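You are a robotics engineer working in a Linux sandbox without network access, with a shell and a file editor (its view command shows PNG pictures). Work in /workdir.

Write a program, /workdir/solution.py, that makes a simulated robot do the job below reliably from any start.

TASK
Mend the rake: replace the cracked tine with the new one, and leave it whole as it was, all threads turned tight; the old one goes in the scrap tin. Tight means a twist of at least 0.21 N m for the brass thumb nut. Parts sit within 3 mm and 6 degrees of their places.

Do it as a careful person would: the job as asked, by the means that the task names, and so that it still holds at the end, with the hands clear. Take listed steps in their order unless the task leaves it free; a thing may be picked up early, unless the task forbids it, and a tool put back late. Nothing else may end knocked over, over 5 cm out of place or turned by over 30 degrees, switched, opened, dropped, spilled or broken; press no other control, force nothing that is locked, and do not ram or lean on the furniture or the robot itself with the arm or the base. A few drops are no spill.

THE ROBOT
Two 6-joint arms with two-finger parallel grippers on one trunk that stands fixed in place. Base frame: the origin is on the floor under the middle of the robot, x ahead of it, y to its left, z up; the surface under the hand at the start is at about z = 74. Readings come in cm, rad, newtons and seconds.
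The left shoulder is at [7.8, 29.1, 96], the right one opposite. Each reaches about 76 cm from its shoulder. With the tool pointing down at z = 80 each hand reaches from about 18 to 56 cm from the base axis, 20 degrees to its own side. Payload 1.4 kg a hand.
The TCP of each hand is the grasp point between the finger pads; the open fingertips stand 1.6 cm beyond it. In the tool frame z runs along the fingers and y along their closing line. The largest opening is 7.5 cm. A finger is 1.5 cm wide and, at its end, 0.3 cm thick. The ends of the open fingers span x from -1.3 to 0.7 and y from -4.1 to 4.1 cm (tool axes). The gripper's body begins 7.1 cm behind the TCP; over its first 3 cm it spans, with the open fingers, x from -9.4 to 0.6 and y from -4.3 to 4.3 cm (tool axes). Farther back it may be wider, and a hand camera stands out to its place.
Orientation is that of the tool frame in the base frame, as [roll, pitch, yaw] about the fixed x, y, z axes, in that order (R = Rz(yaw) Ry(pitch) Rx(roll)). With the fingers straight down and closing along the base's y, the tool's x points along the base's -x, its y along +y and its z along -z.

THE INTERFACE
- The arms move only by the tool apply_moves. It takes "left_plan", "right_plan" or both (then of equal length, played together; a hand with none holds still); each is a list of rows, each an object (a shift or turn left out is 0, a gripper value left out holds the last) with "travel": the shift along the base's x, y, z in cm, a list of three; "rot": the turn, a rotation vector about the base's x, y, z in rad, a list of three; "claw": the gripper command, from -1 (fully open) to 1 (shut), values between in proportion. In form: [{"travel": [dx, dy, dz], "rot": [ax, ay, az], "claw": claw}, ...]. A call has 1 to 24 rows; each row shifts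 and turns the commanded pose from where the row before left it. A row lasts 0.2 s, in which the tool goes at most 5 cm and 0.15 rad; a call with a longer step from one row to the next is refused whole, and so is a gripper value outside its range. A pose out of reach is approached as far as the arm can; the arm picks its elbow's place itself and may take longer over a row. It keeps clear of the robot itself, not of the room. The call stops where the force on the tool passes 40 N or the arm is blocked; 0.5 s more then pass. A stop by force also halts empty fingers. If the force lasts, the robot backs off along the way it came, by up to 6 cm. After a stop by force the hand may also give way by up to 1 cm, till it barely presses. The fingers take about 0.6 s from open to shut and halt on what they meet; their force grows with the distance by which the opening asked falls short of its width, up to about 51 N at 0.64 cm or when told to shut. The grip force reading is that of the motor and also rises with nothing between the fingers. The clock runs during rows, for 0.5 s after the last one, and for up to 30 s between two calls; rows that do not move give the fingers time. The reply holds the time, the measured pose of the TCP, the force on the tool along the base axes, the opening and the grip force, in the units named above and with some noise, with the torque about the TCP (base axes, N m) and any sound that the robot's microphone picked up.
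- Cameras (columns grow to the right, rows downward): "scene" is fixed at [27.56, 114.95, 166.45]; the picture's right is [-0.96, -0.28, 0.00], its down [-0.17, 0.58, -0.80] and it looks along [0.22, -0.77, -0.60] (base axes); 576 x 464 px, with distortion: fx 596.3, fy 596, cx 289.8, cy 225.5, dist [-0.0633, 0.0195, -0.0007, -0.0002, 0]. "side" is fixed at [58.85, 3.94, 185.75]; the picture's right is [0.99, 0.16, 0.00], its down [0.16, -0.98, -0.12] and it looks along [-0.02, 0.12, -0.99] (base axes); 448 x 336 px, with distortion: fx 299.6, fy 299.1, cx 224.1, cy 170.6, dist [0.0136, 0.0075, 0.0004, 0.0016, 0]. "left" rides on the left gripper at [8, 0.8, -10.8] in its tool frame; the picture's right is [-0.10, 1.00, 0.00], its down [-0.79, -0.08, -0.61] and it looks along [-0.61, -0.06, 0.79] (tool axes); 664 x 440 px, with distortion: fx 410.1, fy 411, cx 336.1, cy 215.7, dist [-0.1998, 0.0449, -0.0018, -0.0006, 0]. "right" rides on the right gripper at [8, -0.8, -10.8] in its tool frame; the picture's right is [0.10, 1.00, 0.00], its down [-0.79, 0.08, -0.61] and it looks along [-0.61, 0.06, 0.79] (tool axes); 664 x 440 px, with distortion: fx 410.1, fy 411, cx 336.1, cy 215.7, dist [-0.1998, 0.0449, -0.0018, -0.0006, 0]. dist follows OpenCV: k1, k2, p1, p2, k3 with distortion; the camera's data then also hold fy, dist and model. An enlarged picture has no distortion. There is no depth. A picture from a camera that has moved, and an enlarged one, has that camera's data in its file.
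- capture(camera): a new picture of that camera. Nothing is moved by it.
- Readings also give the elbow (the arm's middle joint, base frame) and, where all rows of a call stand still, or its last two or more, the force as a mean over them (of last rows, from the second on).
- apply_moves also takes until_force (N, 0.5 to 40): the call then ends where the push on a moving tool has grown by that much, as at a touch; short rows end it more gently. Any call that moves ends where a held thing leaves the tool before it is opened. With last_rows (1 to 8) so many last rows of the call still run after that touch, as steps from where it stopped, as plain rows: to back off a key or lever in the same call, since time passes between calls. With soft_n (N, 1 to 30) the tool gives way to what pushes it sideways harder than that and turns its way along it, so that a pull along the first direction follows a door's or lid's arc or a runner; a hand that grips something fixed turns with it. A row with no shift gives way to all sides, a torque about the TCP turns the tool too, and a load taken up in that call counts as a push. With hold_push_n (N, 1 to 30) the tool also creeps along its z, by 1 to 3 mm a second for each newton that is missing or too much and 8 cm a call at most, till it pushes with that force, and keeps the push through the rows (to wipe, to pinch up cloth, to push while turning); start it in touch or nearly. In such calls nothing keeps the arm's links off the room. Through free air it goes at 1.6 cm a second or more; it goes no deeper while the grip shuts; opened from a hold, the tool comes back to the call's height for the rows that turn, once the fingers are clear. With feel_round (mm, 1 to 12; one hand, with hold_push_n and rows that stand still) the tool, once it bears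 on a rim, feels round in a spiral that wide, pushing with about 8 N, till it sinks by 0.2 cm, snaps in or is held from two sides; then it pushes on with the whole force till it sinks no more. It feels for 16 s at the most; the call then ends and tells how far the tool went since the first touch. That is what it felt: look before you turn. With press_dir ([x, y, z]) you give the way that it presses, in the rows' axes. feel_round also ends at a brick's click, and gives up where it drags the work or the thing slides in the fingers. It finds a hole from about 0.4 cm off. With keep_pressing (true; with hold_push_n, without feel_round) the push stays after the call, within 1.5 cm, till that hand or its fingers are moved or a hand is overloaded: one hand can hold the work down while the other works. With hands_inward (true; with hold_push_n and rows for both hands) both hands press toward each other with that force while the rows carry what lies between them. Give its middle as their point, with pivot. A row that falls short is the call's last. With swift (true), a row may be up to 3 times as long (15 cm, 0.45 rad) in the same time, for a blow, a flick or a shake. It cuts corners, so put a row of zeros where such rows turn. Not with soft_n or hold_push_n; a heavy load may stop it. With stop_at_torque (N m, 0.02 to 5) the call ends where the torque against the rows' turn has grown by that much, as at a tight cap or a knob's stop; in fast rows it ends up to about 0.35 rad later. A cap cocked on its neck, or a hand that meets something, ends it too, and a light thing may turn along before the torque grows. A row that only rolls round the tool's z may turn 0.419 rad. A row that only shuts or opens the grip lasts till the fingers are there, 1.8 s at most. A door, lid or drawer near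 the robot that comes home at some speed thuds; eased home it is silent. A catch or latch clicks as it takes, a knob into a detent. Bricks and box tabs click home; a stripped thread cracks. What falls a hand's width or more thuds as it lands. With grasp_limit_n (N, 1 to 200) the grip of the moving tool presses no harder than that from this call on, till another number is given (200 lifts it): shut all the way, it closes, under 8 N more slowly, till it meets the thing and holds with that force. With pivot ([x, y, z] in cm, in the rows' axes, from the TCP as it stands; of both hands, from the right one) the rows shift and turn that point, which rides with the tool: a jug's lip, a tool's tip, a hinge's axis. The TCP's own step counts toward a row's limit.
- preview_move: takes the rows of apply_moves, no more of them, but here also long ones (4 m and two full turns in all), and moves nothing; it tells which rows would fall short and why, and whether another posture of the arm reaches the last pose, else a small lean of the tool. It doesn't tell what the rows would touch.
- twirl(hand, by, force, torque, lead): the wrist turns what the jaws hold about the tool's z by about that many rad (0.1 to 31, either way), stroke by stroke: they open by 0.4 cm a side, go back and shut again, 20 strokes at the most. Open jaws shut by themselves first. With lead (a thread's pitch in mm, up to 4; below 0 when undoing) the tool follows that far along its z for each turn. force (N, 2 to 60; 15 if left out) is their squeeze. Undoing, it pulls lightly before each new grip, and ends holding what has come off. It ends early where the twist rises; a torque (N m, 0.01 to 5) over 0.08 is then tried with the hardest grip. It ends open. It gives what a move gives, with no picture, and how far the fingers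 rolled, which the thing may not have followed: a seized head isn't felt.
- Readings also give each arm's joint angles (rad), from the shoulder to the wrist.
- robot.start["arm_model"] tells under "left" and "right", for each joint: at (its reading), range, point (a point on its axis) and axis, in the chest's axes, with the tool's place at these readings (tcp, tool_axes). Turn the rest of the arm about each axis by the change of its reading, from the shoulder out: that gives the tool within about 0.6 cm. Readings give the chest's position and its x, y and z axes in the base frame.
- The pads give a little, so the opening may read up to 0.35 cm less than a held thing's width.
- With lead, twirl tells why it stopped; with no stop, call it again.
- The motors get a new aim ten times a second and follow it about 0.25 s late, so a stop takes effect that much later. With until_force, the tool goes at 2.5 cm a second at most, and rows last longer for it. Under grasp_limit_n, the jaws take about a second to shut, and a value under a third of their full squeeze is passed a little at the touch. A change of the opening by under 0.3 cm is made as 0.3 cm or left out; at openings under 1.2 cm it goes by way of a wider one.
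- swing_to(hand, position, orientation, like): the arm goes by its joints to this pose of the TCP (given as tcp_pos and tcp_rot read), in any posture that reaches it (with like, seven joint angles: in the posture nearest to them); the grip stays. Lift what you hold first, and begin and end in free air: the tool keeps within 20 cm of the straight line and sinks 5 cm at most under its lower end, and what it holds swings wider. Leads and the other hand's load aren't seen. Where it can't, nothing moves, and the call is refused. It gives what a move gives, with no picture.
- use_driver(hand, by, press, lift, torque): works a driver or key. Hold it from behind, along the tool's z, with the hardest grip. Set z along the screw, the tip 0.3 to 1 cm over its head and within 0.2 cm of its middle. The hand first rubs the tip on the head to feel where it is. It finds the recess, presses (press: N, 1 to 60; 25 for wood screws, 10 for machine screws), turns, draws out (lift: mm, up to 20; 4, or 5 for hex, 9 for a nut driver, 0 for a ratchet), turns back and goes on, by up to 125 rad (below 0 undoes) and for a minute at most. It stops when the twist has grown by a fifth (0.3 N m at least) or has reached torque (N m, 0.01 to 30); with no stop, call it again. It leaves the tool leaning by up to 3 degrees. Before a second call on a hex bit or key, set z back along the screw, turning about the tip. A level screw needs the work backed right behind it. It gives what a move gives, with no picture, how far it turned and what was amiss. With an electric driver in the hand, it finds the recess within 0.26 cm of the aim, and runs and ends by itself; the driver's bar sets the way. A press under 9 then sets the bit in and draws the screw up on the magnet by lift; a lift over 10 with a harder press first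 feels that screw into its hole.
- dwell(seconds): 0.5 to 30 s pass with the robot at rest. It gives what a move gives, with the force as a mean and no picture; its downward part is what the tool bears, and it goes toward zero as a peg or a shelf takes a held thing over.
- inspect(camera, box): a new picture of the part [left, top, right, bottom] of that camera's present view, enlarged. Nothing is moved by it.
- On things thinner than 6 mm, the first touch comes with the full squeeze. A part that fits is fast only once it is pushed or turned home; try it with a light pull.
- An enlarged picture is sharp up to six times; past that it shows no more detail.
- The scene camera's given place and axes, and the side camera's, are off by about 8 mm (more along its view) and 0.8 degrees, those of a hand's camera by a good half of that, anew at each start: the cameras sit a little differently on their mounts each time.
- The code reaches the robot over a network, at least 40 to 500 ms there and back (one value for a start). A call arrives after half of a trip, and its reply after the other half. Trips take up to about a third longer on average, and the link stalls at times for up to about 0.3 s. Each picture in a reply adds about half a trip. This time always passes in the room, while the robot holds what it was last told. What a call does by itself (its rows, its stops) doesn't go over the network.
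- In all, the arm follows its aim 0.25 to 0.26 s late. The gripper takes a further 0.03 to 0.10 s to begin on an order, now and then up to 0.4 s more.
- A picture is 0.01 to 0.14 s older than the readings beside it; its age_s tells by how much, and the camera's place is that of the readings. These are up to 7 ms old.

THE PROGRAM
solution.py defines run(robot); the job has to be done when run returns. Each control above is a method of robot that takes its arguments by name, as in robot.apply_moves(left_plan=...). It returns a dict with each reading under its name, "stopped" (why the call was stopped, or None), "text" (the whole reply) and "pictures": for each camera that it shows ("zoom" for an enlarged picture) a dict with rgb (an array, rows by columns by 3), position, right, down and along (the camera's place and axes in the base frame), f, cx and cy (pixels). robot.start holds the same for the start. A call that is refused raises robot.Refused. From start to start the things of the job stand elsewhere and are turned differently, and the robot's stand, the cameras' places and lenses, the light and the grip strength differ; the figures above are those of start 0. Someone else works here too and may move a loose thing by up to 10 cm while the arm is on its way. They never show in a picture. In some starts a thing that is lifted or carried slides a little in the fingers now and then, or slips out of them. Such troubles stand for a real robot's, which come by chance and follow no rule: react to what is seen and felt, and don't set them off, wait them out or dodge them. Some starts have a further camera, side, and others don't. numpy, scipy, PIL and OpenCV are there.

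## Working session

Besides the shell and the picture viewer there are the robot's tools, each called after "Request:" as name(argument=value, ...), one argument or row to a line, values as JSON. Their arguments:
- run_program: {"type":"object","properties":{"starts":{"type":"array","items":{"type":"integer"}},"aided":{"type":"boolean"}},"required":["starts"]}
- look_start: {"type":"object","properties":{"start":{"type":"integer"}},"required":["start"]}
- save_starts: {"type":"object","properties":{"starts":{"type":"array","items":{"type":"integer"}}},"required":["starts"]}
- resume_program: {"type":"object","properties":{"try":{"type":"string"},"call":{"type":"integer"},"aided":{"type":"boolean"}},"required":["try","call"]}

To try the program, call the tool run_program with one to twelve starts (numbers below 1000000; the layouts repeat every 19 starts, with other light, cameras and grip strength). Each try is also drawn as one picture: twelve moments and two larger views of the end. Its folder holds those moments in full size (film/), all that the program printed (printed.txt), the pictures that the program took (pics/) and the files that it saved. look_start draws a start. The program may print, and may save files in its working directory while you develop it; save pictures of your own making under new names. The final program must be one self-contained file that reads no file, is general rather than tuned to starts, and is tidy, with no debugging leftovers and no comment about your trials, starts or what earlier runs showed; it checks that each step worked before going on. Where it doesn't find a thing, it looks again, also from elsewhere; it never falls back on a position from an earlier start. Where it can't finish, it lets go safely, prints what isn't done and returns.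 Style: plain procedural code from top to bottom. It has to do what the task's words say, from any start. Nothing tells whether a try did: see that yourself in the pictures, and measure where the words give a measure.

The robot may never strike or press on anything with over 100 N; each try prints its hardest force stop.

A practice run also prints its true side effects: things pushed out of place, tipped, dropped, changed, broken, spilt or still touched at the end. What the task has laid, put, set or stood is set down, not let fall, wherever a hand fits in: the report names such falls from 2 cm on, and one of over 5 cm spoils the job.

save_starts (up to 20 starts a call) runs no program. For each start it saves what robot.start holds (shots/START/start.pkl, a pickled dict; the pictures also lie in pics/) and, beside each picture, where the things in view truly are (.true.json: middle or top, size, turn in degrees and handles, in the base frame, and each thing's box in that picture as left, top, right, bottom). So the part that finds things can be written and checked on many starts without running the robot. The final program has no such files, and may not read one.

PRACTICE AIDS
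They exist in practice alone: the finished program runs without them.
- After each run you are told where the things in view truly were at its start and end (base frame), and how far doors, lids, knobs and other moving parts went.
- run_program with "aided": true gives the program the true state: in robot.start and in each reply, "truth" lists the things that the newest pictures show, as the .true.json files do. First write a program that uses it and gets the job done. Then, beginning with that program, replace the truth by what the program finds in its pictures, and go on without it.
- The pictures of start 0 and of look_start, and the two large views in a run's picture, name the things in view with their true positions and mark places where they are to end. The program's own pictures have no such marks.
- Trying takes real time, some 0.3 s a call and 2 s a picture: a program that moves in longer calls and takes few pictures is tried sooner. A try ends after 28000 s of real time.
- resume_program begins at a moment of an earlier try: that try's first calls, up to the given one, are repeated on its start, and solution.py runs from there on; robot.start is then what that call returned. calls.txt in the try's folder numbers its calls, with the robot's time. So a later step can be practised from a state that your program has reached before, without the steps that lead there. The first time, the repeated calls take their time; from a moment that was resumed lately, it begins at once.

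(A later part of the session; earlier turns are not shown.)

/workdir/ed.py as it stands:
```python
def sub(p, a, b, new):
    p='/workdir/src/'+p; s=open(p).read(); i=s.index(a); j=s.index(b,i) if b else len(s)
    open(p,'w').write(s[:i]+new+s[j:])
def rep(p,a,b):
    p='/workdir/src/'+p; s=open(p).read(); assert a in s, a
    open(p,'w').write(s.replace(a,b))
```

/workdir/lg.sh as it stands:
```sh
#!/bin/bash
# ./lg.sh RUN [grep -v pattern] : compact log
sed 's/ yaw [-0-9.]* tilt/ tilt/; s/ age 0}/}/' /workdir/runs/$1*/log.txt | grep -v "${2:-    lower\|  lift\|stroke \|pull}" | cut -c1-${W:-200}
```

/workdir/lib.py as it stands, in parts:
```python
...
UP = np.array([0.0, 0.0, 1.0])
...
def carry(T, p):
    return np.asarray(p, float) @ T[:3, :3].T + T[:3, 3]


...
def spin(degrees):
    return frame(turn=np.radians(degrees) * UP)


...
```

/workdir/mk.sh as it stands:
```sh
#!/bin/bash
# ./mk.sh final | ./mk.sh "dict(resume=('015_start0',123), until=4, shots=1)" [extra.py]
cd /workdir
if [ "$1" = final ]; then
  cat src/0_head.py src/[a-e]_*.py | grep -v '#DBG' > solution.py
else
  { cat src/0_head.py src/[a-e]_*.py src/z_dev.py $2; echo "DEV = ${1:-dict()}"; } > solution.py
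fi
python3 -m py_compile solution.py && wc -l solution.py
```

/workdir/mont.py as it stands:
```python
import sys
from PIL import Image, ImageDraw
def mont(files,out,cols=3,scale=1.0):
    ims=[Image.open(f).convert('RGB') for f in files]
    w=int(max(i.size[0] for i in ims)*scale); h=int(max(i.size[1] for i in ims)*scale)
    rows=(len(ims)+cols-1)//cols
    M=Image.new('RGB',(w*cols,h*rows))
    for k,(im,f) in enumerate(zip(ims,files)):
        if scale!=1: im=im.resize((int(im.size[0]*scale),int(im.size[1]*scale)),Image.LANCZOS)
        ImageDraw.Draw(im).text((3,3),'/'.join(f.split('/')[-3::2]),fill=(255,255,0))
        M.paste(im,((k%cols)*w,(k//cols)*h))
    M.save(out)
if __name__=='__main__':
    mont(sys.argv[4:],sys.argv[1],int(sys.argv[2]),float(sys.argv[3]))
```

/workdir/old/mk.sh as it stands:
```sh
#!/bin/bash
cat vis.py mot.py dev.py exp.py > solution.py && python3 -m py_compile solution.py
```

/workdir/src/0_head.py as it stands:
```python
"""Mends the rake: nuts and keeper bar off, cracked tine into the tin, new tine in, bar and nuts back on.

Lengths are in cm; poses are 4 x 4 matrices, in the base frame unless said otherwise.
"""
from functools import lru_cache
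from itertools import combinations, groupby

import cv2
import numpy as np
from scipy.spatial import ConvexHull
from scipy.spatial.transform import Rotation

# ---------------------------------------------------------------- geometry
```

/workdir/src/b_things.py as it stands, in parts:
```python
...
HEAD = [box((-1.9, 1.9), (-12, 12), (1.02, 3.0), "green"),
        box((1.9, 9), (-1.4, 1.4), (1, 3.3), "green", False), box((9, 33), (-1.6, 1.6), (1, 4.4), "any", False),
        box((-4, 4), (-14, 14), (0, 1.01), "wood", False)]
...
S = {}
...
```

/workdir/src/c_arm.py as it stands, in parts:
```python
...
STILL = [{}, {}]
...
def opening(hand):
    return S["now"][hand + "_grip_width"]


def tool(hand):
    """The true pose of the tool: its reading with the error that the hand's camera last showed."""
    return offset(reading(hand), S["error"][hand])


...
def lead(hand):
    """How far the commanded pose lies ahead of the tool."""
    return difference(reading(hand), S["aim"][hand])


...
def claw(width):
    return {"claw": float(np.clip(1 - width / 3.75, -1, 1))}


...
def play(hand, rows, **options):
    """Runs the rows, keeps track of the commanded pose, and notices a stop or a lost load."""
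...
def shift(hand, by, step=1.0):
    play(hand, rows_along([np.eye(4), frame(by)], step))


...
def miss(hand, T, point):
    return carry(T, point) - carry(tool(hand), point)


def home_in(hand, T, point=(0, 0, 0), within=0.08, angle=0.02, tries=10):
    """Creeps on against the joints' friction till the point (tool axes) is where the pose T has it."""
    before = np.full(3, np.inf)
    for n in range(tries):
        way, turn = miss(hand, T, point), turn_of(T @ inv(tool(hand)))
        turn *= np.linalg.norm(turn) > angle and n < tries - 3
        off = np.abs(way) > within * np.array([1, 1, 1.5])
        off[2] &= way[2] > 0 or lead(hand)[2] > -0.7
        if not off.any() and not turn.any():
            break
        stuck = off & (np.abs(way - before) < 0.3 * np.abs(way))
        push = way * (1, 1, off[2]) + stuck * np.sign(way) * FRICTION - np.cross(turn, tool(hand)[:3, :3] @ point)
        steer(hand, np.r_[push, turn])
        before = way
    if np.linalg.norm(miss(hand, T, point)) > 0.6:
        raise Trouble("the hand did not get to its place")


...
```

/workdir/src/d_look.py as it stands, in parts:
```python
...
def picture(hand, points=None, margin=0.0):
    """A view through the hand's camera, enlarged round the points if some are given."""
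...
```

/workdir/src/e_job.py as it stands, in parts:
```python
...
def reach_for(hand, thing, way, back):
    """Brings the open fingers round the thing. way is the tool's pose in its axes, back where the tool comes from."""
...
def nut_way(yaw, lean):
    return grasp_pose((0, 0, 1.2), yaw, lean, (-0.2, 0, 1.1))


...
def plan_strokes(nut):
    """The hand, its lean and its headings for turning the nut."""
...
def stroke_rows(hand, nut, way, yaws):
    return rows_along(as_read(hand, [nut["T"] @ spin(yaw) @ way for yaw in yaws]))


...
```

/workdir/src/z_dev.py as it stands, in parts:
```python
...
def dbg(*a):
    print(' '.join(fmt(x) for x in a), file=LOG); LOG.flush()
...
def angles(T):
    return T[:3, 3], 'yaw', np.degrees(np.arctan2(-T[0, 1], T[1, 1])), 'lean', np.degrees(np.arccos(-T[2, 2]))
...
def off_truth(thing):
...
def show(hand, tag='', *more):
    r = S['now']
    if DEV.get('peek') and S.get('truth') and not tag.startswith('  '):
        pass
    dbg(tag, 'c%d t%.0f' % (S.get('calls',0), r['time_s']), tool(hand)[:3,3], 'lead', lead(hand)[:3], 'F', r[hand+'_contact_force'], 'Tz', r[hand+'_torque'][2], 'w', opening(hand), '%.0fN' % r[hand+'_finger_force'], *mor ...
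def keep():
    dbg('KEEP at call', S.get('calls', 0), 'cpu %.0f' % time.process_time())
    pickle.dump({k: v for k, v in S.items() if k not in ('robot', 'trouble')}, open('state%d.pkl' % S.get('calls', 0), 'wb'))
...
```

Request:
resume_program(
  try="019_start1",
  call=545,
  aided=true,
)

```text
start 1: the program ran to its end; ended at 1339 s after 131 calls; force stops 0; side effects: none; picture: runs/021_start1/film.png
truly, at the start (base frame, cm): tine middle [49.5, 10.6, 79.8], turned -90.0 degrees; tine middle [49.5, 7.8, 79.8], turned -90.0 degrees; tine middle [49.5, 5.0, 79.8], turned -90.0 degrees; tine middle [38.9, -9.7, 78.8], turned -79.0 degrees; tine middle [49.5, -0.6, 79.8], turned -90.0 degrees; keeper bar middle [49.5, 5.0, 77.9], turned -90.0 degrees; brass thumb nut middle [49.5, 15.0, 79.1], turned -90.0 degrees; brass thumb nut middle [49.5, -5.0, 79.1], turned -90.0 degrees; cracked tine middle [49.5, 2.2, 79.8], turned -90.0 degrees; rake scrap top [58.5, -21.0, 74.4], turned -90.0 degrees; tine block middle [40.3, -17.1, 75.0], turned -79.0 degrees; scrap tin middle [58.5, -21.0, 75.5], turned -90.0 degrees; bar rest middle [48.5, 35.0, 74.7], turned -90.0 degrees
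truly, at the end (base frame, cm): tine middle [49.5, 10.6, 79.8], turned -88.0 degrees; tine middle [49.5, 7.8, 79.8], turned -89.0 degrees; tine middle [49.5, 5.0, 79.8], turned -89.0 degrees; tine middle [49.5, 2.2, 79.8], turned -106.0 degrees; tine middle [49.5, -0.6, 79.8], turned -90.0 degrees; keeper bar middle [49.4, 4.9, 77.9], turned -90.0 degrees; brass thumb nut middle [49.5, 15.0, 79.2], turned -54.0 degrees; brass thumb nut middle [40.8, -1.6, 74.8], turned -20.0 degrees; cracked tine middle [61.3, -20.3, 75.1], turned -170.0 degrees; rake scrap top [58.6, -21.1, 74.4], turned -90.0 degrees; bar rest middle [48.5, 35.0, 74.7], turned -90.0 degrees; tine block middle [40.3, -17.1, 75.0], turned -79.0 degrees; scrap tin middle [58.6, -21.1, 75.5], turned -90.0 degrees
```

```bash
cd /workdir && W=230 ./lg.sh 021 "  lift" | sed -n 1,90p
```

```text
===== screw the left nut tight
KEEP at call 545 cpu 0
strokes left 20 -105 7
take left nut left ([40.48 14.41 76.38] yaw 71.06 lean 20.40)
      [1 locate] share 0.82 n 88 x [0.11 0.50 -0.49] [0.73 -0.51 0.67]
      [2 look_again] share 0.97 n 203 x [0.08 -0.22 -0.12] [-0.74 0.38 -1.57]
reached c554 t1075 [40.51 14.17 76.16] lead [-0.02 0.15 -0.19] F (-0.30 0.00 -0.80) Tz 0.03 w 3.86 0N left nut [0.04 0.04 0.10] {true [40.8, 14.8, 74.8] tilt 0 err [-0.03 -0.03 0.14] tilt 0 age 3}
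      [3 locate] share 0.92 n 174 x [0.26 -0.10 0.19] [-0.01 -0.51 -0.94]
      [4 look_at_load] share 0.91 n 183 x [-0.12 0.10 -0.00] [0.36 -0.12 -0.76]
hover c562 t1087 [45.20 15.00 82.31] lead [0.39 -0.00 0.42] F (1.80 -0.80 -1.40) Tz 0.02 w 2.90 42N (True True) {true [45.8, 15.2, 81.0] tilt 2 err [-0.10 0.03 0.09] tilt 2}
      [5 locate] share 0.93 n 195 x [0.07 0.09 0.04] [0.10 0.12 -0.02]
      [6 look_at_load] share 0.93 n 186 x [0.02 -0.09 0.03] [0.16 -0.25 -0.57]
hover c566 t1091 [49.06 14.68 82.77] lead [0.23 0.06 0.07] F (-7.10 1.80 -1.00) Tz 0.04 w 2.90 42N (True True) {true [49.7, 14.7, 81.6] tilt 1 err [-0.07 0.06 -0.00] tilt 1}
    lower c568 t1094 [49.05 14.92 82.20] lead [0.09 0.02 -0.14] F (0.50 0.20 0.70) Tz 0.00 w 2.90 42N 0.44 0.26 -0.62 [-0.09 0.01 -1.07]
    lower c569 t1095 [48.97 14.96 81.78] lead [0.10 -0.01 -0.12] F (-0.50 -1.20 -0.20) Tz 0.04 w 2.90 42N 0.40 0.42 0 [-0.01 -0.03 -0.64]
    lower c570 t1096 [48.93 14.85 81.50] lead [0.13 0.08 -0.09] F (0.00 0.70 0.20) Tz -0.01 w 2.90 42N 0.25 0.28 0 [0.03 0.07 -0.37]
    lower c571 t1097 [48.94 14.87 81.35] lead [0.14 0.11 -0.19] F (0.80 -0.70 0.10) Tz -0.01 w 2.90 42N 0.25 0.15 0.10 [0.02 0.05 -0.22]
    lower c572 t1098 [48.90 14.84 81.12] lead [0.19 0.18 -0.21] F (-0.70 0.30 0.30) Tz 0.02 w 2.90 43N 0.25 0.23 0 [0.06 0.08 0.01]
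    lower c573 t1100 [48.93 14.89 81.10] lead [0.20 0.19 -0.44] F (-0.90 -0.70 1.60) Tz 0.04 w 2.90 42N 0.25 0.02 0.23 [0.03 0.03 0.03]
    lower c574 t1101 [48.93 14.89 81.07] lead [0.20 0.19 -0.81] F (-1.40 -0.10 3.70) Tz 0.01 w 2.88 42N 0.40 0.03 0.60 [0.03 0.03 0.06]
sunk c574 t1101 [48.93 14.89 81.07] lead [0.20 0.19 -0.81] F (-1.40 -0.10 3.70) Tz 0.01 w 2.88 42N (0 0) -0.06 [0.03 0.03 0.06] {true [49.7, 14.7, 81.6] tilt 1 err [-0.23 0.27 -1.71] tilt 0 age 8}
on stud c575 t1101 [48.93 14.89 81.07] lead [0.20 0.19 -0.81] F (-1.40 -0.10 3.70) Tz 0.01 w 2.88 42N {true [49.5, 15.0, 79.9] tilt 0 err [-0.03 -0.03 -0.01] tilt 0}
turned c577 t1105 [49.60 15.40 81.02] lead [0.20 0.27 -0.76] F (-2.80 0.30 1.90) Tz 0.11 w 2.88 42N {true [49.5, 15.0, 79.9] tilt 0 err [-0.02 -0.12 -0.06] tilt 1}
     pull 0.24
letting go c580 t1110 [49.48 15.33 81.10] lead [0.16 0.05 -0.04] F (-3.30 -0.30 -1.20) Tz 0.01 w 2.88 42N {true [49.5, 15.0, 79.9] tilt 0 err [-0.15 -0.19 0.02] tilt 1 age 3}
      [9 look_again] share 0.91 n 199 x [-0.10 -0.02 0.09] [0.09 -0.68 -1.37]
let go c583 t1112 [49.44 15.27 83.60] lead [0.20 0.11 0.46] F (2.80 -0.60 -2.70) Tz -0.04 w 3.89 0N {true [49.5, 15.0, 79.9] tilt 0 err [-0.25 -0.21 0.11] tilt 1}
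KEEP at call 583 cpu 3
strokes left 20 -105 7
      [10 locate] share 0.97 n 171 x [-0.02 -0.24 0.00] [0.05 0.10 -0.20]
      [11 look_again] share 0.97 n 202 x [-0.09 0.03 -0.09] [-0.57 0.06 1.51]
reached c593 t1131 [48.81 14.91 81.18] lead [-0.06 0.01 -0.23] F (-0.10 -0.50 0.60) Tz -0.04 w 3.89 0N left nut [0.01 0.06 0.05] {true [49.5, 15.0, 79.9] tilt 0 err [-0.09 0.03 0.02] tilt 1 age 4}
      [12 locate] share 0.95 n 183 x [-0.05 0.06 -0.01] [-0.05 -0.03 -0.00]
      [13 gauge_nut] share 0.98 n 244 x [0.01 -0.01 -0.03] [0.23 -0.04 0.04]
   gauge [-0.08 0.01 0.74] {true [49.5, 15.0, 79.9] tilt 0 err [0.00 0.00 -0.01] tilt 0}
 stroke 0 c597 t1137 [49.59 15.56 81.18] lead [-0.09 -0.08 -0.22] F (-3.90 0.30 0.40) Tz 0.05 w 2.88 51N {true [49.5, 15.0, 79.9] tilt 0 err [0.00 0.00 -0.01] tilt 0 age 2}
 stroke 1 c601 t1148 [49.57 15.62 81.14] lead [0.05 -0.11 0.05] F (-6.40 0.20 0.60) Tz 0.13 w 2.90 42N {true [49.5, 15.0, 79.9] tilt 0 err [0.00 0.00 -0.01] tilt 0 age 6}
 stroke 2 c604 t1158 [49.59 15.53 81.17] lead [0.03 -0.02 0.02] F (3.70 -1.30 -0.30) Tz 0.09 w 2.86 44N {true [49.5, 15.0, 79.9] tilt 0 err [0.00 0.00 -0.01] tilt 0 age 9}
      [14 locate] share 0.95 n 184 x [-0.03 -0.02 0.01] [-0.08 -0.14 -0.06]
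      [15 gauge_nut] share 0.95 n 237 x [-0.03 0.02 -0.14] [0.14 -0.03 -0.68]
   gauge [-0.03 0.02 0.60] {true [49.5, 15.0, 79.7] tilt 0 err [0.00 0.00 0.05] tilt 0}
 stroke 3 c612 t1172 [49.63 15.77 80.71] lead [-0.08 -0.18 0.03] F (-8.90 1.40 0.70) Tz 0.12 w 2.84 50N {true [49.5, 15.0, 79.7] tilt 0 err [0.00 0.00 0.05] tilt 0 age 5}
 stroke 4 c615 t1182 [49.57 15.60 80.84] lead [-0.02 -0.01 -0.10] F (-5.40 0.30 0.70) Tz 0.09 w 2.88 43N {true [49.5, 15.0, 79.7] tilt 0 err [0.00 0.00 0.05] tilt 0 age 8}
 stroke 5 c619 t1194 [49.59 15.65 80.93] lead [-0.01 -0.20 0.05] F (-1.00 -0.10 0.70) Tz 0.08 w 2.91 43N {true [49.5, 15.0, 79.7] tilt 0 err [0.00 0.00 0.05] tilt 0 age 12}
      [16 locate] share 0.94 n 177 x [0.00 -0.01 -0.00] [0.06 0.01 0.03]
      [17 gauge_nut] share 0.98 n 246 x [-0.06 0.02 -0.10] [-0.14 0.00 0.22]
   gauge [-0.06 0.02 0.50] {true [49.5, 15.0, 79.6] tilt 0 err [0.00 0.00 0.05] tilt 0}
 stroke 6 c624 t1205 [49.56 15.60 80.94] lead [0.02 -0.15 0.04] F (-7.30 0.60 0.60) Tz 0.07 w 2.87 44N {true [49.5, 15.0, 79.6] tilt 0 err [0.00 0.00 0.05] tilt 0 age 2}
 stroke 7 c627 t1215 [49.58 15.65 80.95] lead [-0.00 -0.20 0.03] F (-10.70 1.50 -0.30) Tz 0.12 w 2.83 50N {true [49.5, 15.0, 79.6] tilt 0 err [0.00 0.00 0.05] tilt 0 age 5}
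 stroke 8 c630 t1225 [49.55 15.57 81.04] lead [0.03 -0.12 -0.06] F (-4.10 -0.30 0.60) Tz 0.10 w 2.88 43N {true [49.5, 15.0, 79.6] tilt 0 err [0.00 0.00 0.05] tilt 0 age 8}
      [18 locate] share 0.95 n 180 x [-0.00 -0.00 -0.01] [0.00 0.00 0.03]
      [19 gauge_nut] share 0.94 n 235 x [-0.04 0.02 -0.13] [-0.01 0.02 -0.58]
   gauge [-0.04 0.02 0.37] {true [49.5, 15.0, 79.5] tilt 0 err [0.00 0.00 0.02] tilt 0}
 stroke 9 c638 t1240 [49.64 15.73 80.52] lead [-0.16 -0.06 -0.02] F (5.00 -1.50 0.40) Tz 0.05 w 2.91 42N {true [49.5, 15.0, 79.5] tilt 0 err [0.00 0.00 0.02] tilt 0 age 5}
 stroke 10 c642 t1251 [49.57 15.49 80.94] lead [0.08 0.02 -0.16] F (-6.00 -0.30 -0.10) Tz 0.07 w 2.84 43N {true [49.5, 15.0, 79.5] tilt 0 err [0.00 0.00 0.02] tilt 0 age 9}
 stroke 11 c645 t1261 [49.56 15.49 80.79] lead [0.09 0.02 -0.01] F (-6.70 0.90 0.30) Tz 0.06 w 2.86 41N {true [49.5, 15.0, 79.5] tilt 0 err [0.00 0.00 0.02] tilt 0 age 12}
      [20 locate] share 0.94 n 173 x [0.01 -0.01 0.01] [-0.04 -0.02 -0.06]
      [21 gauge_nut] share 0.98 n 245 x [-0.06 0.02 -0.10] [-0.26 -0.01 0.44]
   gauge [-0.06 0.02 0.26] {true [49.5, 15.0, 79.4] tilt 0 err [0.00 0.00 0.01] tilt 0}
 stroke 12 c650 t1271 [49.55 15.52 80.84] lead [0.09 -0.01 -0.08] F (-5.20 0.50 -0.70) Tz 0.08 w 2.88 42N {true [49.5, 15.0, 79.4] tilt 0 err [0.00 0.00 0.01] tilt 0 age 2}
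 stroke 13 c653 t1281 [49.59 15.51 80.83] lead [0.05 0.00 -0.07] F (2.30 -1.20 0.00) Tz 0.06 w 2.88 42N {true [49.5, 15.0, 79.4] tilt 0 err [0.00 0.00 0.01] tilt 0 age 5}
 stroke 14 c656 t1291 [49.57 15.54 80.79] lead [0.07 -0.03 -0.03] F (-5.20 1.00 -0.50) Tz 0.05 w 2.83 49N {true [49.5, 15.0, 79.4] tilt 0 err [0.00 0.00 0.01] tilt 0 age 8}
      [22 locate] share 0.97 n 176 x [0.02 -0.01 0.00] [0.00 0.03 -0.02]
      [23 gauge_nut] share 0.98 n 244 x [-0.04 0.02 -0.13] [-0.00 -0.15 -0.66]
   gauge [-0.04 0.02 0.14] {true [49.5, 15.0, 79.3] tilt 0 err [0.00 0.00 -0.01] tilt 0}
 stroke 15 c661 t1302 [49.55 15.59 80.77] lead [0.08 -0.06 -0.01] F (-6.10 0.60 -0.10) Tz 0.07 w 2.84 41N {true [49.5, 15.0, 79.3] tilt 0 err [0.00 0.00 -0.01] tilt 0 age 2}
 stroke 16 c665 t1313 [49.48 15.45 80.68] lead [0.07 0.10 -0.24] F (-6.30 0.80 0.30) Tz 0.07 w 2.88 42N {true [49.5, 15.0, 79.3] tilt 0 err [0.00 0.00 -0.01] tilt 0 age 6}
 stroke 17 c668 t1324 [49.56 15.65 80.49] lead [-0.01 -0.10 -0.05] F (-7.80 2.00 -0.10) Tz 0.08 w 2.90 42N {true [49.5, 15.0, 79.3] tilt 0 err [0.00 0.00 -0.01] tilt 0 age 9}
      [24 locate] share 0.95 n 168 x [-0.02 -0.00 -0.01] [0.02 0.04 0.05]
      [25 gauge_nut] share 0.97 n 243 x [-0.04 0.02 -0.11] [-0.25 -0.15 0.08]
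   gauge [-0.04 0.01 0.03] {true [49.5, 15.0, 79.2] tilt 0 err [0.00 0.00 -0.02] tilt 0}
   call 673 apply_moves stopped in row 3 (left hand): the torque grew by the amount asked; the commanded pose is now the measured one ()
 stroke 18 c673 t1331 [49.10 15.22 80.61] lead [0.00 0.00 0.00] F (0.90 0.10 -0.10) Tz -0.12 w 2.83 48N {true [49.5, 15.0, 79.2] tilt 0 err [0.00 0.00 -0.02] tilt 0 age 2}
KEEP at call 675 cpu 7
```

```bash
cd /workdir
cat > exp.py <<'E'

def skip_step(n, what):
    if n == 0:
        nut = S['nuts'][1]
        hand, lean, yaws = plan_strokes(nut)
        way, yaws = nut_way(0, lean), yaws[::-1]
        nut['T'] = nut['seat']
        reach_for(hand, nut, nut_way(yaws[0], lean), 3 * UP)
        def rec(tag, a):
            r = S['now']; tz = r[hand + '_torque']; 
            v = picture(hand, carry(nut['seat'], [(-2,-2,0),(2,2,2)]), 0.5)
            dbg(tag, a, 'tool yaw', angles(tool(hand))[2], 'lead', np.degrees(lead(hand)[5]), 'T', tz, 'F', r[hand + '_contact_force'], opening(hand), r[hand + '_finger_force'], off_truth(nut))
        for rep in range(2):
            home_in(hand, nut['T'] @ spin(yaws[0]) @ way, within=0.1, angle=0.03, tries=5)
            play(hand, [claw(nut['shut'])] + STILL * 2, grasp_limit_n=200)
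            rec('gripped', 0)
            a = yaws[0]
            for k in range(16):
                play(hand, stroke_rows(hand, nut, way, [a, a - 5]) + STILL * 2); a -= 5
                rec('cw', a)
            play(hand, [claw(nut['open'])] + STILL * 2); rec('open', a)
            if rep == 0: play(hand, stroke_rows(hand, nut, way, np.linspace(a, yaws[0], 10)) + STILL)
        keep()
        home_in(hand, nut['T'] @ spin(a) @ way, within=0.1, angle=0.03, tries=5)
        play(hand, [claw(nut['shut'])] + STILL * 2, grasp_limit_n=200)
        for k in range(14):
            play(hand, stroke_rows(hand, nut, way, [a, a + 5]) + STILL * 2); a += 5
            rec('ccw', a)
        play(hand, [claw(nut['open'])]); shift(hand, 3 * UP)
    return True
E
./mk.sh "dict(resume=('021_start1',675))" exp.py
```

```text
1503 solution.py
```

Request:
resume_program(
  try="021_start1",
  call=675,
  aided=true,
)

```text
start 1: the program crashed; ended at 1383 s after 49 calls; force stops 0; side effects: none; picture: runs/022_start1/film.png
truly, at the start (base frame, cm): tine middle [49.5, 10.6, 79.8], turned -90.0 degrees; tine middle [49.5, 7.8, 79.8], turned -90.0 degrees; tine middle [49.5, 5.0, 79.8], turned -90.0 degrees; tine middle [38.9, -9.7, 78.8], turned -79.0 degrees; tine middle [49.5, -0.6, 79.8], turned -90.0 degrees; keeper bar middle [49.5, 5.0, 77.9], turned -90.0 degrees; brass thumb nut middle [49.5, 15.0, 79.1], turned -90.0 degrees; brass thumb nut middle [49.5, -5.0, 79.1], turned -90.0 degrees; cracked tine middle [49.5, 2.2, 79.8], turned -90.0 degrees; rake scrap top [58.5, -21.0, 74.4], turned -90.0 degrees; tine block middle [40.3, -17.1, 75.0], turned -79.0 degrees; scrap tin middle [58.5, -21.0, 75.5], turned -90.0 degrees; bar rest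 middle [48.5, 35.0, 74.7], turned -90.0 degrees
truly, at the end (base frame, cm): tine middle [49.5, 10.6, 79.8], turned -88.0 degrees; tine middle [49.5, 7.8, 79.8], turned -89.0 degrees; tine middle [49.5, 5.0, 79.8], turned -89.0 degrees; tine middle [49.5, 2.2, 79.8], turned -106.0 degrees; tine middle [49.5, -0.6, 79.8], turned -90.0 degrees; keeper bar middle [49.4, 4.9, 77.9], turned -90.0 degrees; brass thumb nut middle [49.5, 15.0, 79.1], turned -75.0 degrees; brass thumb nut middle [40.8, -1.6, 74.8], turned -20.0 degrees; cracked tine middle [61.3, -20.3, 75.1], turned -170.0 degrees; rake scrap top [58.6, -21.1, 74.4], turned -90.0 degrees; bar rest middle [48.5, 35.0, 74.7], turned -90.0 degrees; tine block middle [40.3, -17.1, 75.0], turned -79.0 degrees; scrap tin middle [58.6, -21.1, 75.5], turned -90.0 degrees; leaflet middle [81.6, 37.6, 87.3], turned -106.0 degrees
Traceback (most recent call last):
  File "solution.py", line 1372, in run
    if skip_step(n, what): continue  #DBG
       ~~~~~~~~~^^^^^^^^^
  File "solution.py", line 1486, in skip_step
    home_in(hand, nut['T'] @ spin(yaws[0]) @ way, within=0.1, angle=0.03, tries=5)
    ~~~~~~~^^^^^^^^^^^^^^^^^^^^^^^^^^^^^^^^^^^^^^^^^^^^^^^^^^^^^^^^^^^^^^^^^^^^^^^
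  File "solution.py", line 543, in home_in
    raise Trouble("the hand did not get to its place")
<run_path>.Trouble: the hand did not get to its place
```

```bash
cd /workdir && cut -c1-200 runs/022_start1/log.txt | sed 's/ tilt.*//'
```

```text
strokes left 20 -105 7
      [1 locate] share 0.95 n 184 x [0.02 0.02 0.01] [0.06 -0.11 0.09]
      [2 look_again] share 0.95 n 202 x [-0.07 0.02 0.06] [-0.66 0.29 3.74]
reached c682 t1342 [48.83 14.94 80.45] lead [-0.04 0.06 -0.39] F (0.10 -0.50 0.90) Tz -0.01 w 3.93 0N left nut [0.02 -0.01 0.07] {true [49.5, 15.0, 79.2] yaw -54.0
gripped 0 tool yaw 11.27 lead -0.58 T (0.12 0.02 0.06) F (0.00 -0.40 1.40) 2.90 44.30 {true [49.5, 15.0, 79.2] yaw -54.0
cw 2 tool yaw 8.80 lead -3.08 T (-0.12 0.07 0.31) F (-1.20 -0.70 0.70) 2.90 43.30 {true [49.5, 15.0, 79.1] yaw -56.0
cw -3 tool yaw 3.67 lead -2.97 T (-0.05 0.07 0.31) F (0.30 -0.20 2.30) 2.90 44.30 {true [49.5, 15.0, 79.1] yaw -57.0
cw -8 tool yaw -2.05 lead -2.27 T (0.03 0.07 0.21) F (0.50 -0.80 0.60) 2.88 42.90 {true [49.5, 15.0, 79.1] yaw -57.0
cw -13 tool yaw -7.20 lead -2.14 T (-0.01 -0.04 0.18) F (-0.80 -0.20 0.70) 2.84 41.20 {true [49.5, 15.0, 79.1] yaw -57.0
cw -18 tool yaw -11.09 lead -3.24 T (0.19 -0.04 0.39) F (0.90 -1.10 -0.30) 2.81 49.90 {true [49.5, 15.0, 79.1] yaw -58.0
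cw -23 tool yaw -15.43 lead -3.89 T (-0.03 0.07 0.48) F (1.20 -1.70 1.50) 2.81 49.80 {true [49.5, 15.0, 79.1] yaw -60.0
cw -28 tool yaw -20.09 lead -4.23 T (0.04 0.06 0.55) F (1.80 -1.10 0.50) 2.83 51.10 {true [49.5, 15.0, 79.1] yaw -63.0
cw -33 tool yaw -25.47 lead -3.85 T (0.03 0.02 0.47) F (-1.50 -1.20 0.70) 2.84 51.00 {true [49.5, 15.0, 79.1] yaw -67.0
cw -38 tool yaw -30.18 lead -4.13 T (-0.04 0.09 0.50) F (-1.50 -0.70 -0.10) 2.84 50.70 {true [49.5, 15.0, 79.1] yaw -71.0
cw -43 tool yaw -34.88 lead -4.42 T (-0.01 0.05 0.53) F (-1.00 -1.10 -0.40) 2.86 50.80 {true [49.5, 15.0, 79.1] yaw -74.0
cw -48 tool yaw -40.65 lead -3.63 T (-0.05 0.14 0.44) F (1.70 -0.60 1.50) 2.88 51.50 {true [49.5, 15.0, 79.1] yaw -74.0
cw -53 tool yaw -46.29 lead -2.98 T (-0.11 0.06 0.31) F (-1.50 -0.30 0.40) 2.88 51.30 {true [49.5, 15.0, 79.1] yaw -74.0
cw -58 tool yaw -52.18 lead -2.10 T (0.05 -0.09 0.23) F (-1.80 0.00 0.20) 2.86 51.10 {true [49.5, 15.0, 79.1] yaw -75.0
cw -63 tool yaw -56.41 lead -2.85 T (0.07 -0.13 0.32) F (-0.30 -1.10 1.30) 2.81 50.30 {true [49.5, 15.0, 79.1] yaw -75.0
cw -68 tool yaw -60.56 lead -3.69 T (0.11 -0.12 0.43) F (-2.20 -0.90 0.10) 2.81 50.40 {true [49.5, 15.0, 79.1] yaw -75.0
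cw -73 tool yaw -65.31 lead -3.92 T (0.06 0.20 0.50) F (1.80 -1.30 1.90) 2.86 51.20 {true [49.5, 15.0, 79.1] yaw -75.0
open -73 tool yaw -67.75 lead -1.47 T (-0.01 -0.03 0.09) F (-1.70 -0.30 -0.80) 3.85 0.00 {true [49.5, 15.0, 79.1] yaw -75.0
```

```bash
cd /workdir && tail -12 runs/022_start1/calls.txt | cut -c1-420; ls runs/022_start1/film | tail -3
```

```text
713 1369.1 s apply_moves
714 1369.2 s inspect
715 1370.8 s apply_moves
716 1370.9 s inspect
717 1372.7 s apply_moves
718 1372.8 s inspect
719 1377.4 s apply_moves
720 1378.5 s apply_moves
721 1379.7 s apply_moves
722 1380.9 s apply_moves
723 1382.1 s apply_moves
724 1383.2 s apply_moves
09_1371s.png
10_1371s.png
11_1383s.png
```

```bash
cd /workdir && python3 mont.py v/a.jpg 2 1 runs/022_start1/film/1[01]* $(ls runs/022_start1/pics/*.png | tail -2); tail -3 runs/022_start1/log.txt | cut -c1-300
```

```text
cw -68 tool yaw -60.56 lead -3.69 T (0.11 -0.12 0.43) F (-2.20 -0.90 0.10) 2.81 50.40 {true [49.5, 15.0, 79.1] yaw -75.0 tilt 0 err [-0.07 0.01 0.11] tilt 1 age 0}
cw -73 tool yaw -65.31 lead -3.92 T (0.06 0.20 0.50) F (1.80 -1.30 1.90) 2.86 51.20 {true [49.5, 15.0, 79.1] yaw -75.0 tilt 0 err [-0.07 0.01 0.11] tilt 1 age 0}
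open -73 tool yaw -67.75 lead -1.47 T (-0.01 -0.03 0.09) F (-1.70 -0.30 -0.80) 3.85 0.00 {true [49.5, 15.0, 79.1] yaw -75.0 tilt 0 err [-0.07 0.01 0.11] tilt 1 age 0}
```

View /workdir/v/a.jpg

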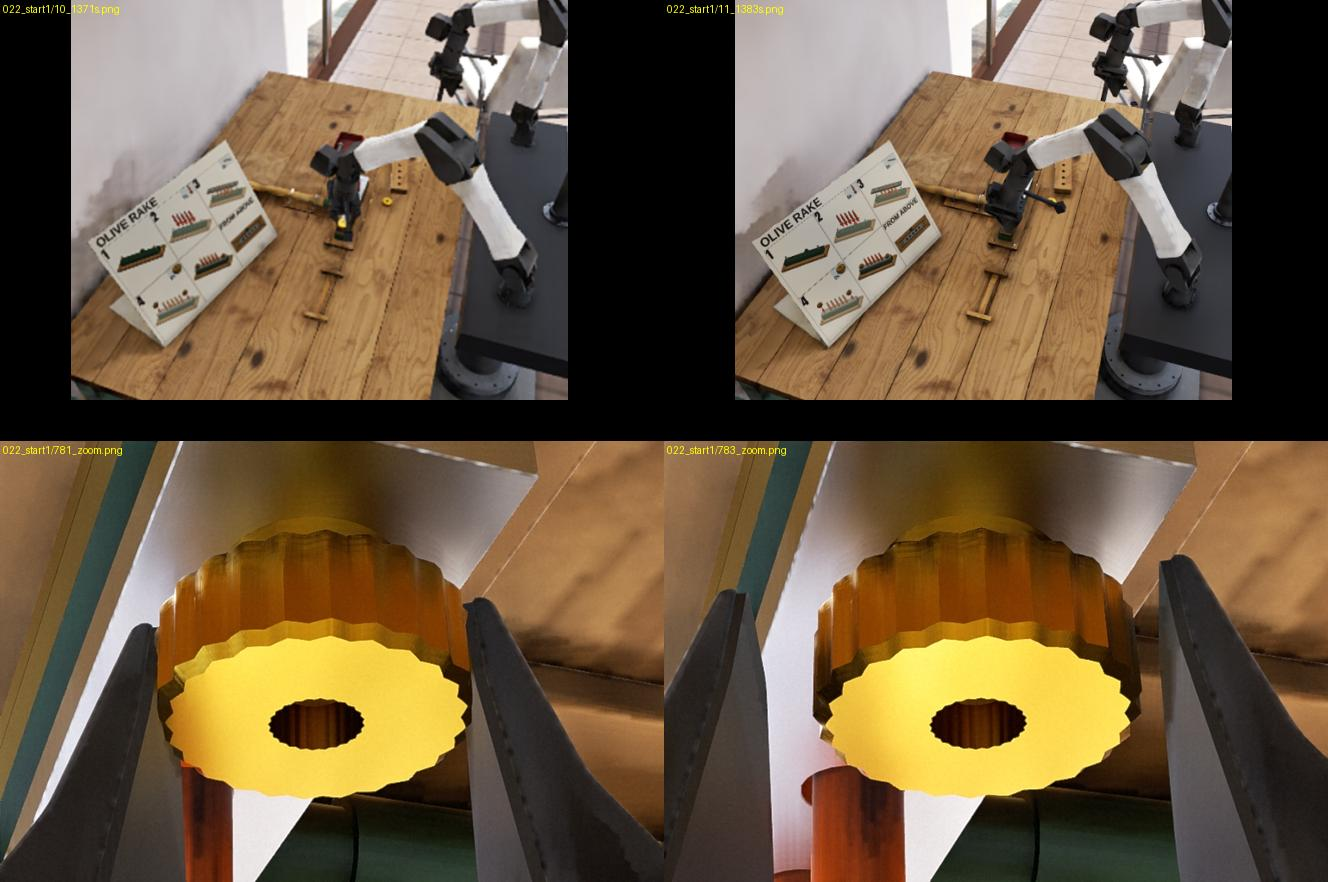

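```bash
cd /workdir && python3 - <<'E'
from ed import *
rep('c_arm.py','''        before = way
''','''        before = way
        show(hand, '     home', miss(hand, T, point), np.degrees(turn))  #DBG
''')
s=open('exp.py').read()
s=s.replace("'lead', np.degrees(lead(hand)[5]),","'lead', lead(hand)[:3], np.degrees(lead(hand)[5]), 'miss', miss(hand, nut['T'] @ spin(a) @ way, np.zeros(3)),")
open('exp.py','w').write(s)
E
sed -i 's/    lower\\|  lift/    lower\\|   home\\|  lift/' lg.sh
./mk.sh "dict(resume=('021_start1',675))" exp.py
```

```text
1504 solution.py
```

Request:
resume_program(
  try="021_start1",
  call=675,
  aided=true,
)

```text
start 1: the program crashed; ended at 1412 s after 82 calls; force stops 0; side effects: none; picture: runs/023_start1/film.png
truly, at the start (base frame, cm): tine middle [49.5, 10.6, 79.8], turned -90.0 degrees; tine middle [49.5, 7.8, 79.8], turned -90.0 degrees; tine middle [49.5, 5.0, 79.8], turned -90.0 degrees; tine middle [38.9, -9.7, 78.8], turned -79.0 degrees; tine middle [49.5, -0.6, 79.8], turned -90.0 degrees; keeper bar middle [49.5, 5.0, 77.9], turned -90.0 degrees; brass thumb nut middle [49.5, 15.0, 79.1], turned -90.0 degrees; brass thumb nut middle [49.5, -5.0, 79.1], turned -90.0 degrees; cracked tine middle [49.5, 2.2, 79.8], turned -90.0 degrees; rake scrap top [58.5, -21.0, 74.4], turned -90.0 degrees; tine block middle [40.3, -17.1, 75.0], turned -79.0 degrees; scrap tin middle [58.5, -21.0, 75.5], turned -90.0 degrees; bar rest middle [48.5, 35.0, 74.7], turned -90.0 degrees
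truly, at the end (base frame, cm): tine middle [49.5, 10.6, 79.8], turned -88.0 degrees; tine middle [49.5, 7.8, 79.8], turned -89.0 degrees; tine middle [49.5, 5.0, 79.8], turned -89.0 degrees; tine middle [49.5, 2.2, 79.8], turned -106.0 degrees; tine middle [49.5, -0.6, 79.8], turned -90.0 degrees; keeper bar middle [49.4, 4.9, 77.9], turned -90.0 degrees; brass thumb nut middle [49.5, 15.0, 79.1], turned -82.0 degrees; brass thumb nut middle [40.8, -1.6, 74.8], turned -20.0 degrees; cracked tine middle [61.3, -20.3, 75.1], turned -170.0 degrees; rake scrap top [58.6, -21.1, 74.4], turned -90.0 degrees; bar rest middle [48.5, 35.0, 74.7], turned -90.0 degrees; tine block middle [40.3, -17.1, 75.0], turned -79.0 degrees; leaflet middle [81.6, 37.6, 87.3], turned -106.0 degrees; scrap tin middle [58.6, -21.1, 75.5], turned -90.0 degrees
Traceback (most recent call last):
  File "solution.py", line 1373, in run
    if skip_step(n, what): continue  #DBG
       ~~~~~~~~~^^^^^^^^^
  File "solution.py", line 1492, in skip_step
    play(hand, stroke_rows(hand, nut, way, [a, a - 5]) + STILL * 2); a -= 5
    ~~~~^^^^^^^^^^^^^^^^^^^^^^^^^^^^^^^^^^^^^^^^^^^^^^^^^^^^^^^^^^^
  File "solution.py", line 506, in play
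    raise Trouble(reply["stopped"] or "a pose was out of reach")
<run_path>.Trouble: stopped in row 3 (left hand): the held thing left the tool; the commanded pose is now the measured one
```

```bash
cd /workdir && cut -c1-220 runs/023_start1/log.txt | sed 's/ tilt.*//; s/{true.*yaw/yaw/' | tail -48
```

```text
strokes left 20 -105 7
      [1 locate] share 0.95 n 181 x [0.04 0.02 -0.00] [0.02 0.02 0.04]
      [2 look_again] share 0.97 n 201 x [-0.08 0.02 0.06] [-0.65 0.32 4.08]
     home c680 t1339 [48.83 14.91 83.67] lead [0.00 0.06 -0.20] F (-1.80 -0.30 -0.40) Tz -0.04 w 3.93 0N [0.01 0.03 -0.14] [-0.19 0.65 3.35]
     home c682 t1342 [48.81 14.93 80.50] lead [-0.02 0.10 -0.37] F (0.80 -0.30 0.50) Tz -0.01 w 3.93 0N [0.03 0.01 0.03] [-0.00 0.00 0.00]
reached c682 t1342 [48.81 14.93 80.50] lead [-0.02 0.10 -0.37] F (0.80 -0.30 0.50) Tz -0.01 w 3.93 0N left nut [0.03 0.01 0.03] yaw -54.0
gripped 0 tool yaw 11.40 lead [-0.01 0.10 -0.36] -0.64 miss [0.03 0.07 0.04] T (-0.05 0.00 -0.04) F (-1.50 0.70 0.30) 2.90 43.50 yaw -54.0
cw 2 tool yaw 8.53 lead [-0.04 0.03 -0.38] -2.78 miss [0.01 -0.06 0.02] T (0.17 0.06 0.33) F (1.50 -1.60 1.40) 2.90 44.00 yaw -56.0
cw -3 tool yaw 3.50 lead [-0.11 0.05 -0.37] -2.75 miss [-0.07 -0.05 0.03] T (-0.06 0.05 0.31) F (-0.90 0.40 1.20) 2.90 44.00 yaw -57.0
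cw -8 tool yaw -1.85 lead [-0.30 0.02 -0.39] -2.40 miss [-0.25 -0.08 0.01] T (0.27 0.06 0.23) F (1.30 -2.60 1.50) 2.88 43.40 yaw -57.0
cw -13 tool yaw -7.17 lead [-0.42 0.05 -0.39] -2.10 miss [-0.38 -0.05 0.01] T (0.19 0.10 0.16) F (1.50 -1.80 1.20) 2.84 40.80 yaw -57.0
cw -18 tool yaw -10.94 lead [-0.46 0.07 -0.41] -3.33 miss [-0.42 -0.03 -0.01] T (0.10 0.06 0.32) F (1.60 -0.90 2.00) 2.81 50.00 yaw -57.0
cw -23 tool yaw -15.49 lead [-0.49 0.12 -0.41] -3.77 miss [-0.45 0.02 -0.01] T (0.08 0.07 0.48) F (1.10 -1.00 1.90) 2.81 50.30 yaw -60.0
cw -28 tool yaw -19.92 lead [-0.50 0.16 -0.43] -4.34 miss [-0.46 0.05 -0.03] T (0.00 0.12 0.53) F (2.10 -1.20 0.40) 2.81 50.30 yaw -63.0
cw -33 tool yaw -25.48 lead [-0.50 0.23 -0.42] -3.78 miss [-0.46 0.13 -0.02] T (-0.04 0.01 0.45) F (-0.60 -1.00 0.50) 2.84 51.30 yaw -66.0
cw -38 tool yaw -30.16 lead [-0.48 0.25 -0.43] -4.09 miss [-0.44 0.15 -0.04] T (-0.09 0.09 0.52) F (-1.70 -0.60 0.70) 2.86 50.90 yaw -71.0
cw -43 tool yaw -35.07 lead [-0.44 0.27 -0.43] -4.16 miss [-0.40 0.17 -0.04] T (0.00 0.06 0.60) F (-0.50 -1.50 2.00) 2.86 51.40 yaw -74.0
cw -48 tool yaw -40.66 lead [-0.38 0.26 -0.42] -3.56 miss [-0.34 0.16 -0.03] T (0.03 -0.01 0.46) F (1.00 -1.70 1.00) 2.88 50.90 yaw -74.0
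cw -53 tool yaw -46.26 lead [-0.26 0.20 -0.42] -2.95 miss [-0.22 0.10 -0.03] T (-0.07 0.05 0.32) F (-1.20 -0.10 0.80) 2.88 50.70 yaw -74.0
cw -58 tool yaw -52.02 lead [-0.29 0.29 -0.41] -2.20 miss [-0.26 0.19 -0.02] T (0.04 -0.02 0.22) F (-0.40 0.20 0.70) 2.86 51.20 yaw -74.0
cw -63 tool yaw -56.57 lead [-0.30 0.33 -0.40] -2.63 miss [-0.27 0.23 -0.01] T (0.08 -0.12 0.31) F (-1.20 -0.90 1.80) 2.81 50.80 yaw -74.0
cw -68 tool yaw -60.54 lead [-0.30 0.41 -0.43] -3.65 miss [-0.26 0.31 -0.04] T (0.06 0.05 0.44) F (-2.30 -1.00 -0.20) 2.81 50.40 yaw -75.0
cw -73 tool yaw -65.35 lead [-0.26 0.42 -0.43] -3.82 miss [-0.22 0.32 -0.04] T (0.04 0.22 0.51) F (-2.20 -1.50 0.70) 2.86 51.00 yaw -75.0
open -73 tool yaw -67.75 lead [-0.36 0.24 -0.38] -1.45 miss [-0.32 0.14 0.01] T (0.00 -0.05 0.04) F (-2.10 -0.30 0.30) 3.85 0.00 yaw -75.0
     home c720 t1378 [48.73 14.91 80.30] lead [0.03 -0.02 0.08] F (-0.50 0.70 1.00) Tz -0.04 w 3.85 0N [0.11 0.03 0.23] [-0.00 0.00 -0.00]
     home c721 t1380 [48.61 15.02 80.48] lead [0.26 -0.10 0.38] F (-0.50 0.70 -0.80) Tz 0.02 w 3.85 0N [0.23 -0.08 0.05] [-0.00 0.00 -0.00]
     home c722 t1381 [49.03 14.85 80.89] lead [0.07 -0.01 -0.03] F (-0.90 0.50 0.80) Tz -0.03 w 3.85 0N [-0.19 0.09 -0.36] [-0.00 -0.00 -0.00]
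     home c723 t1382 [49.02 14.88 80.77] lead [-0.11 0.05 -0.27] F (0.40 -0.10 0.60) Tz 0.01 w 3.85 0N [-0.18 0.06 -0.24] [-0.00 0.00 -0.00]
     home c724 t1383 [48.64 14.98 80.27] lead [-0.01 0.01 -0.01] F (0.90 0.00 -0.20) Tz 0.00 w 3.85 0N [0.20 -0.04 0.26] [-0.00 0.00 -0.00]
gripped 0 tool yaw 11.51 lead [-0.04 0.08 0.01] -0.70 miss [0.16 0.09 0.28] T (0.01 0.03 -0.04) F (0.10 -0.60 -0.50) 2.90 43.30 yaw -75.0
cw 2 tool yaw 7.93 lead [-0.01 0.02 0.02] -2.11 miss [0.20 -0.03 0.29] T (-0.12 -0.07 0.11) F (1.80 -0.70 0.70) 2.88 42.60 yaw -75.0
cw -3 tool yaw 2.92 lead [0.00 0.00 0.01] -2.09 miss [0.20 -0.06 0.28] T (0.22 0.12 0.22) F (0.50 -1.40 -0.60) 2.84 49.80 yaw -75.0
cw -8 tool yaw -0.45 lead [0.02 0.00 0.01] -3.72 miss [0.23 -0.06 0.28] T (-0.12 0.00 0.42) F (1.70 -1.60 0.20) 2.83 49.60 yaw -75.0
cw -13 tool yaw -4.00 lead [0.08 0.00 0.01] -5.15 miss [0.28 -0.06 0.28] T (0.03 0.09 0.63) F (0.50 -1.80 1.40) 2.84 50.00 yaw -77.0
cw -18 tool yaw -8.13 lead [0.09 0.00 0.01] -6.02 miss [0.29 -0.06 0.28] T (-0.01 0.22 0.82) F (1.70 -0.80 0.80) 2.84 50.70 yaw -81.0
cw -23 tool yaw -14.47 lead [0.22 -0.06 0.01] -4.65 miss [0.42 -0.12 0.28] T (0.00 0.12 0.58) F (0.20 -1.30 1.40) 2.88 51.10 yaw -81.0
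cw -28 tool yaw -20.31 lead [0.29 -0.18 0.01] -3.80 miss [0.49 -0.25 0.28] T (0.00 -0.01 0.41) F (-0.30 -0.70 1.30) 2.90 50.60 yaw -81.0
cw -33 tool yaw -26.53 lead [0.40 -0.30 0.02] -2.59 miss [0.60 -0.36 0.29] T (0.08 -0.05 0.15) F (-1.20 0.00 1.90) 2.84 50.80 yaw -81.0
cw -38 tool yaw -31.24 lead [0.50 -0.39 -0.01] -2.85 miss [0.70 -0.45 0.25] T (0.19 -0.12 0.30) F (-2.50 0.60 1.00) 2.81 49.70 yaw -81.0
cw -43 tool yaw -35.77 lead [0.41 -0.33 0.00] -3.33 miss [0.61 -0.39 0.26] T (0.14 -0.06 0.35) F (-2.60 0.60 0.60) 2.83 49.20 yaw -82.0
cw -48 tool yaw -40.18 lead [0.40 -0.32 -0.01] -3.91 miss [0.60 -0.38 0.25] T (-0.11 0.15 0.41) F (-2.50 1.30 -0.70) 2.83 49.70 yaw -82.0
cw -53 tool yaw -44.93 lead [0.46 -0.42 -0.01] -4.14 miss [0.66 -0.48 0.25] T (0.05 0.04 0.39) F (-3.00 0.20 -0.90) 2.81 49.00 yaw -82.0
cw -58 tool yaw -51.63 lead [0.44 -0.61 -0.02] -2.46 miss [0.63 -0.67 0.24] T (0.01 -0.06 0.11) F (-1.50 1.30 0.10) 2.73 44.70 yaw -82.0
cw -63 tool yaw -56.21 lead [0.47 -0.75 0.00] -2.88 miss [0.66 -0.81 0.26] T (0.00 -0.01 0.20) F (-3.50 1.20 0.70) 2.69 42.10 yaw -82.0
cw -68 tool yaw -60.59 lead [0.45 -0.88 -0.04] -3.46 miss [0.65 -0.94 0.22] T (-0.01 -0.07 0.31) F (-3.40 1.00 0.00) 2.67 41.30 yaw -82.0
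   call 757 apply_moves stopped in row 3 (left hand): the held thing left the tool; the commanded pose is now the measured one ()
```

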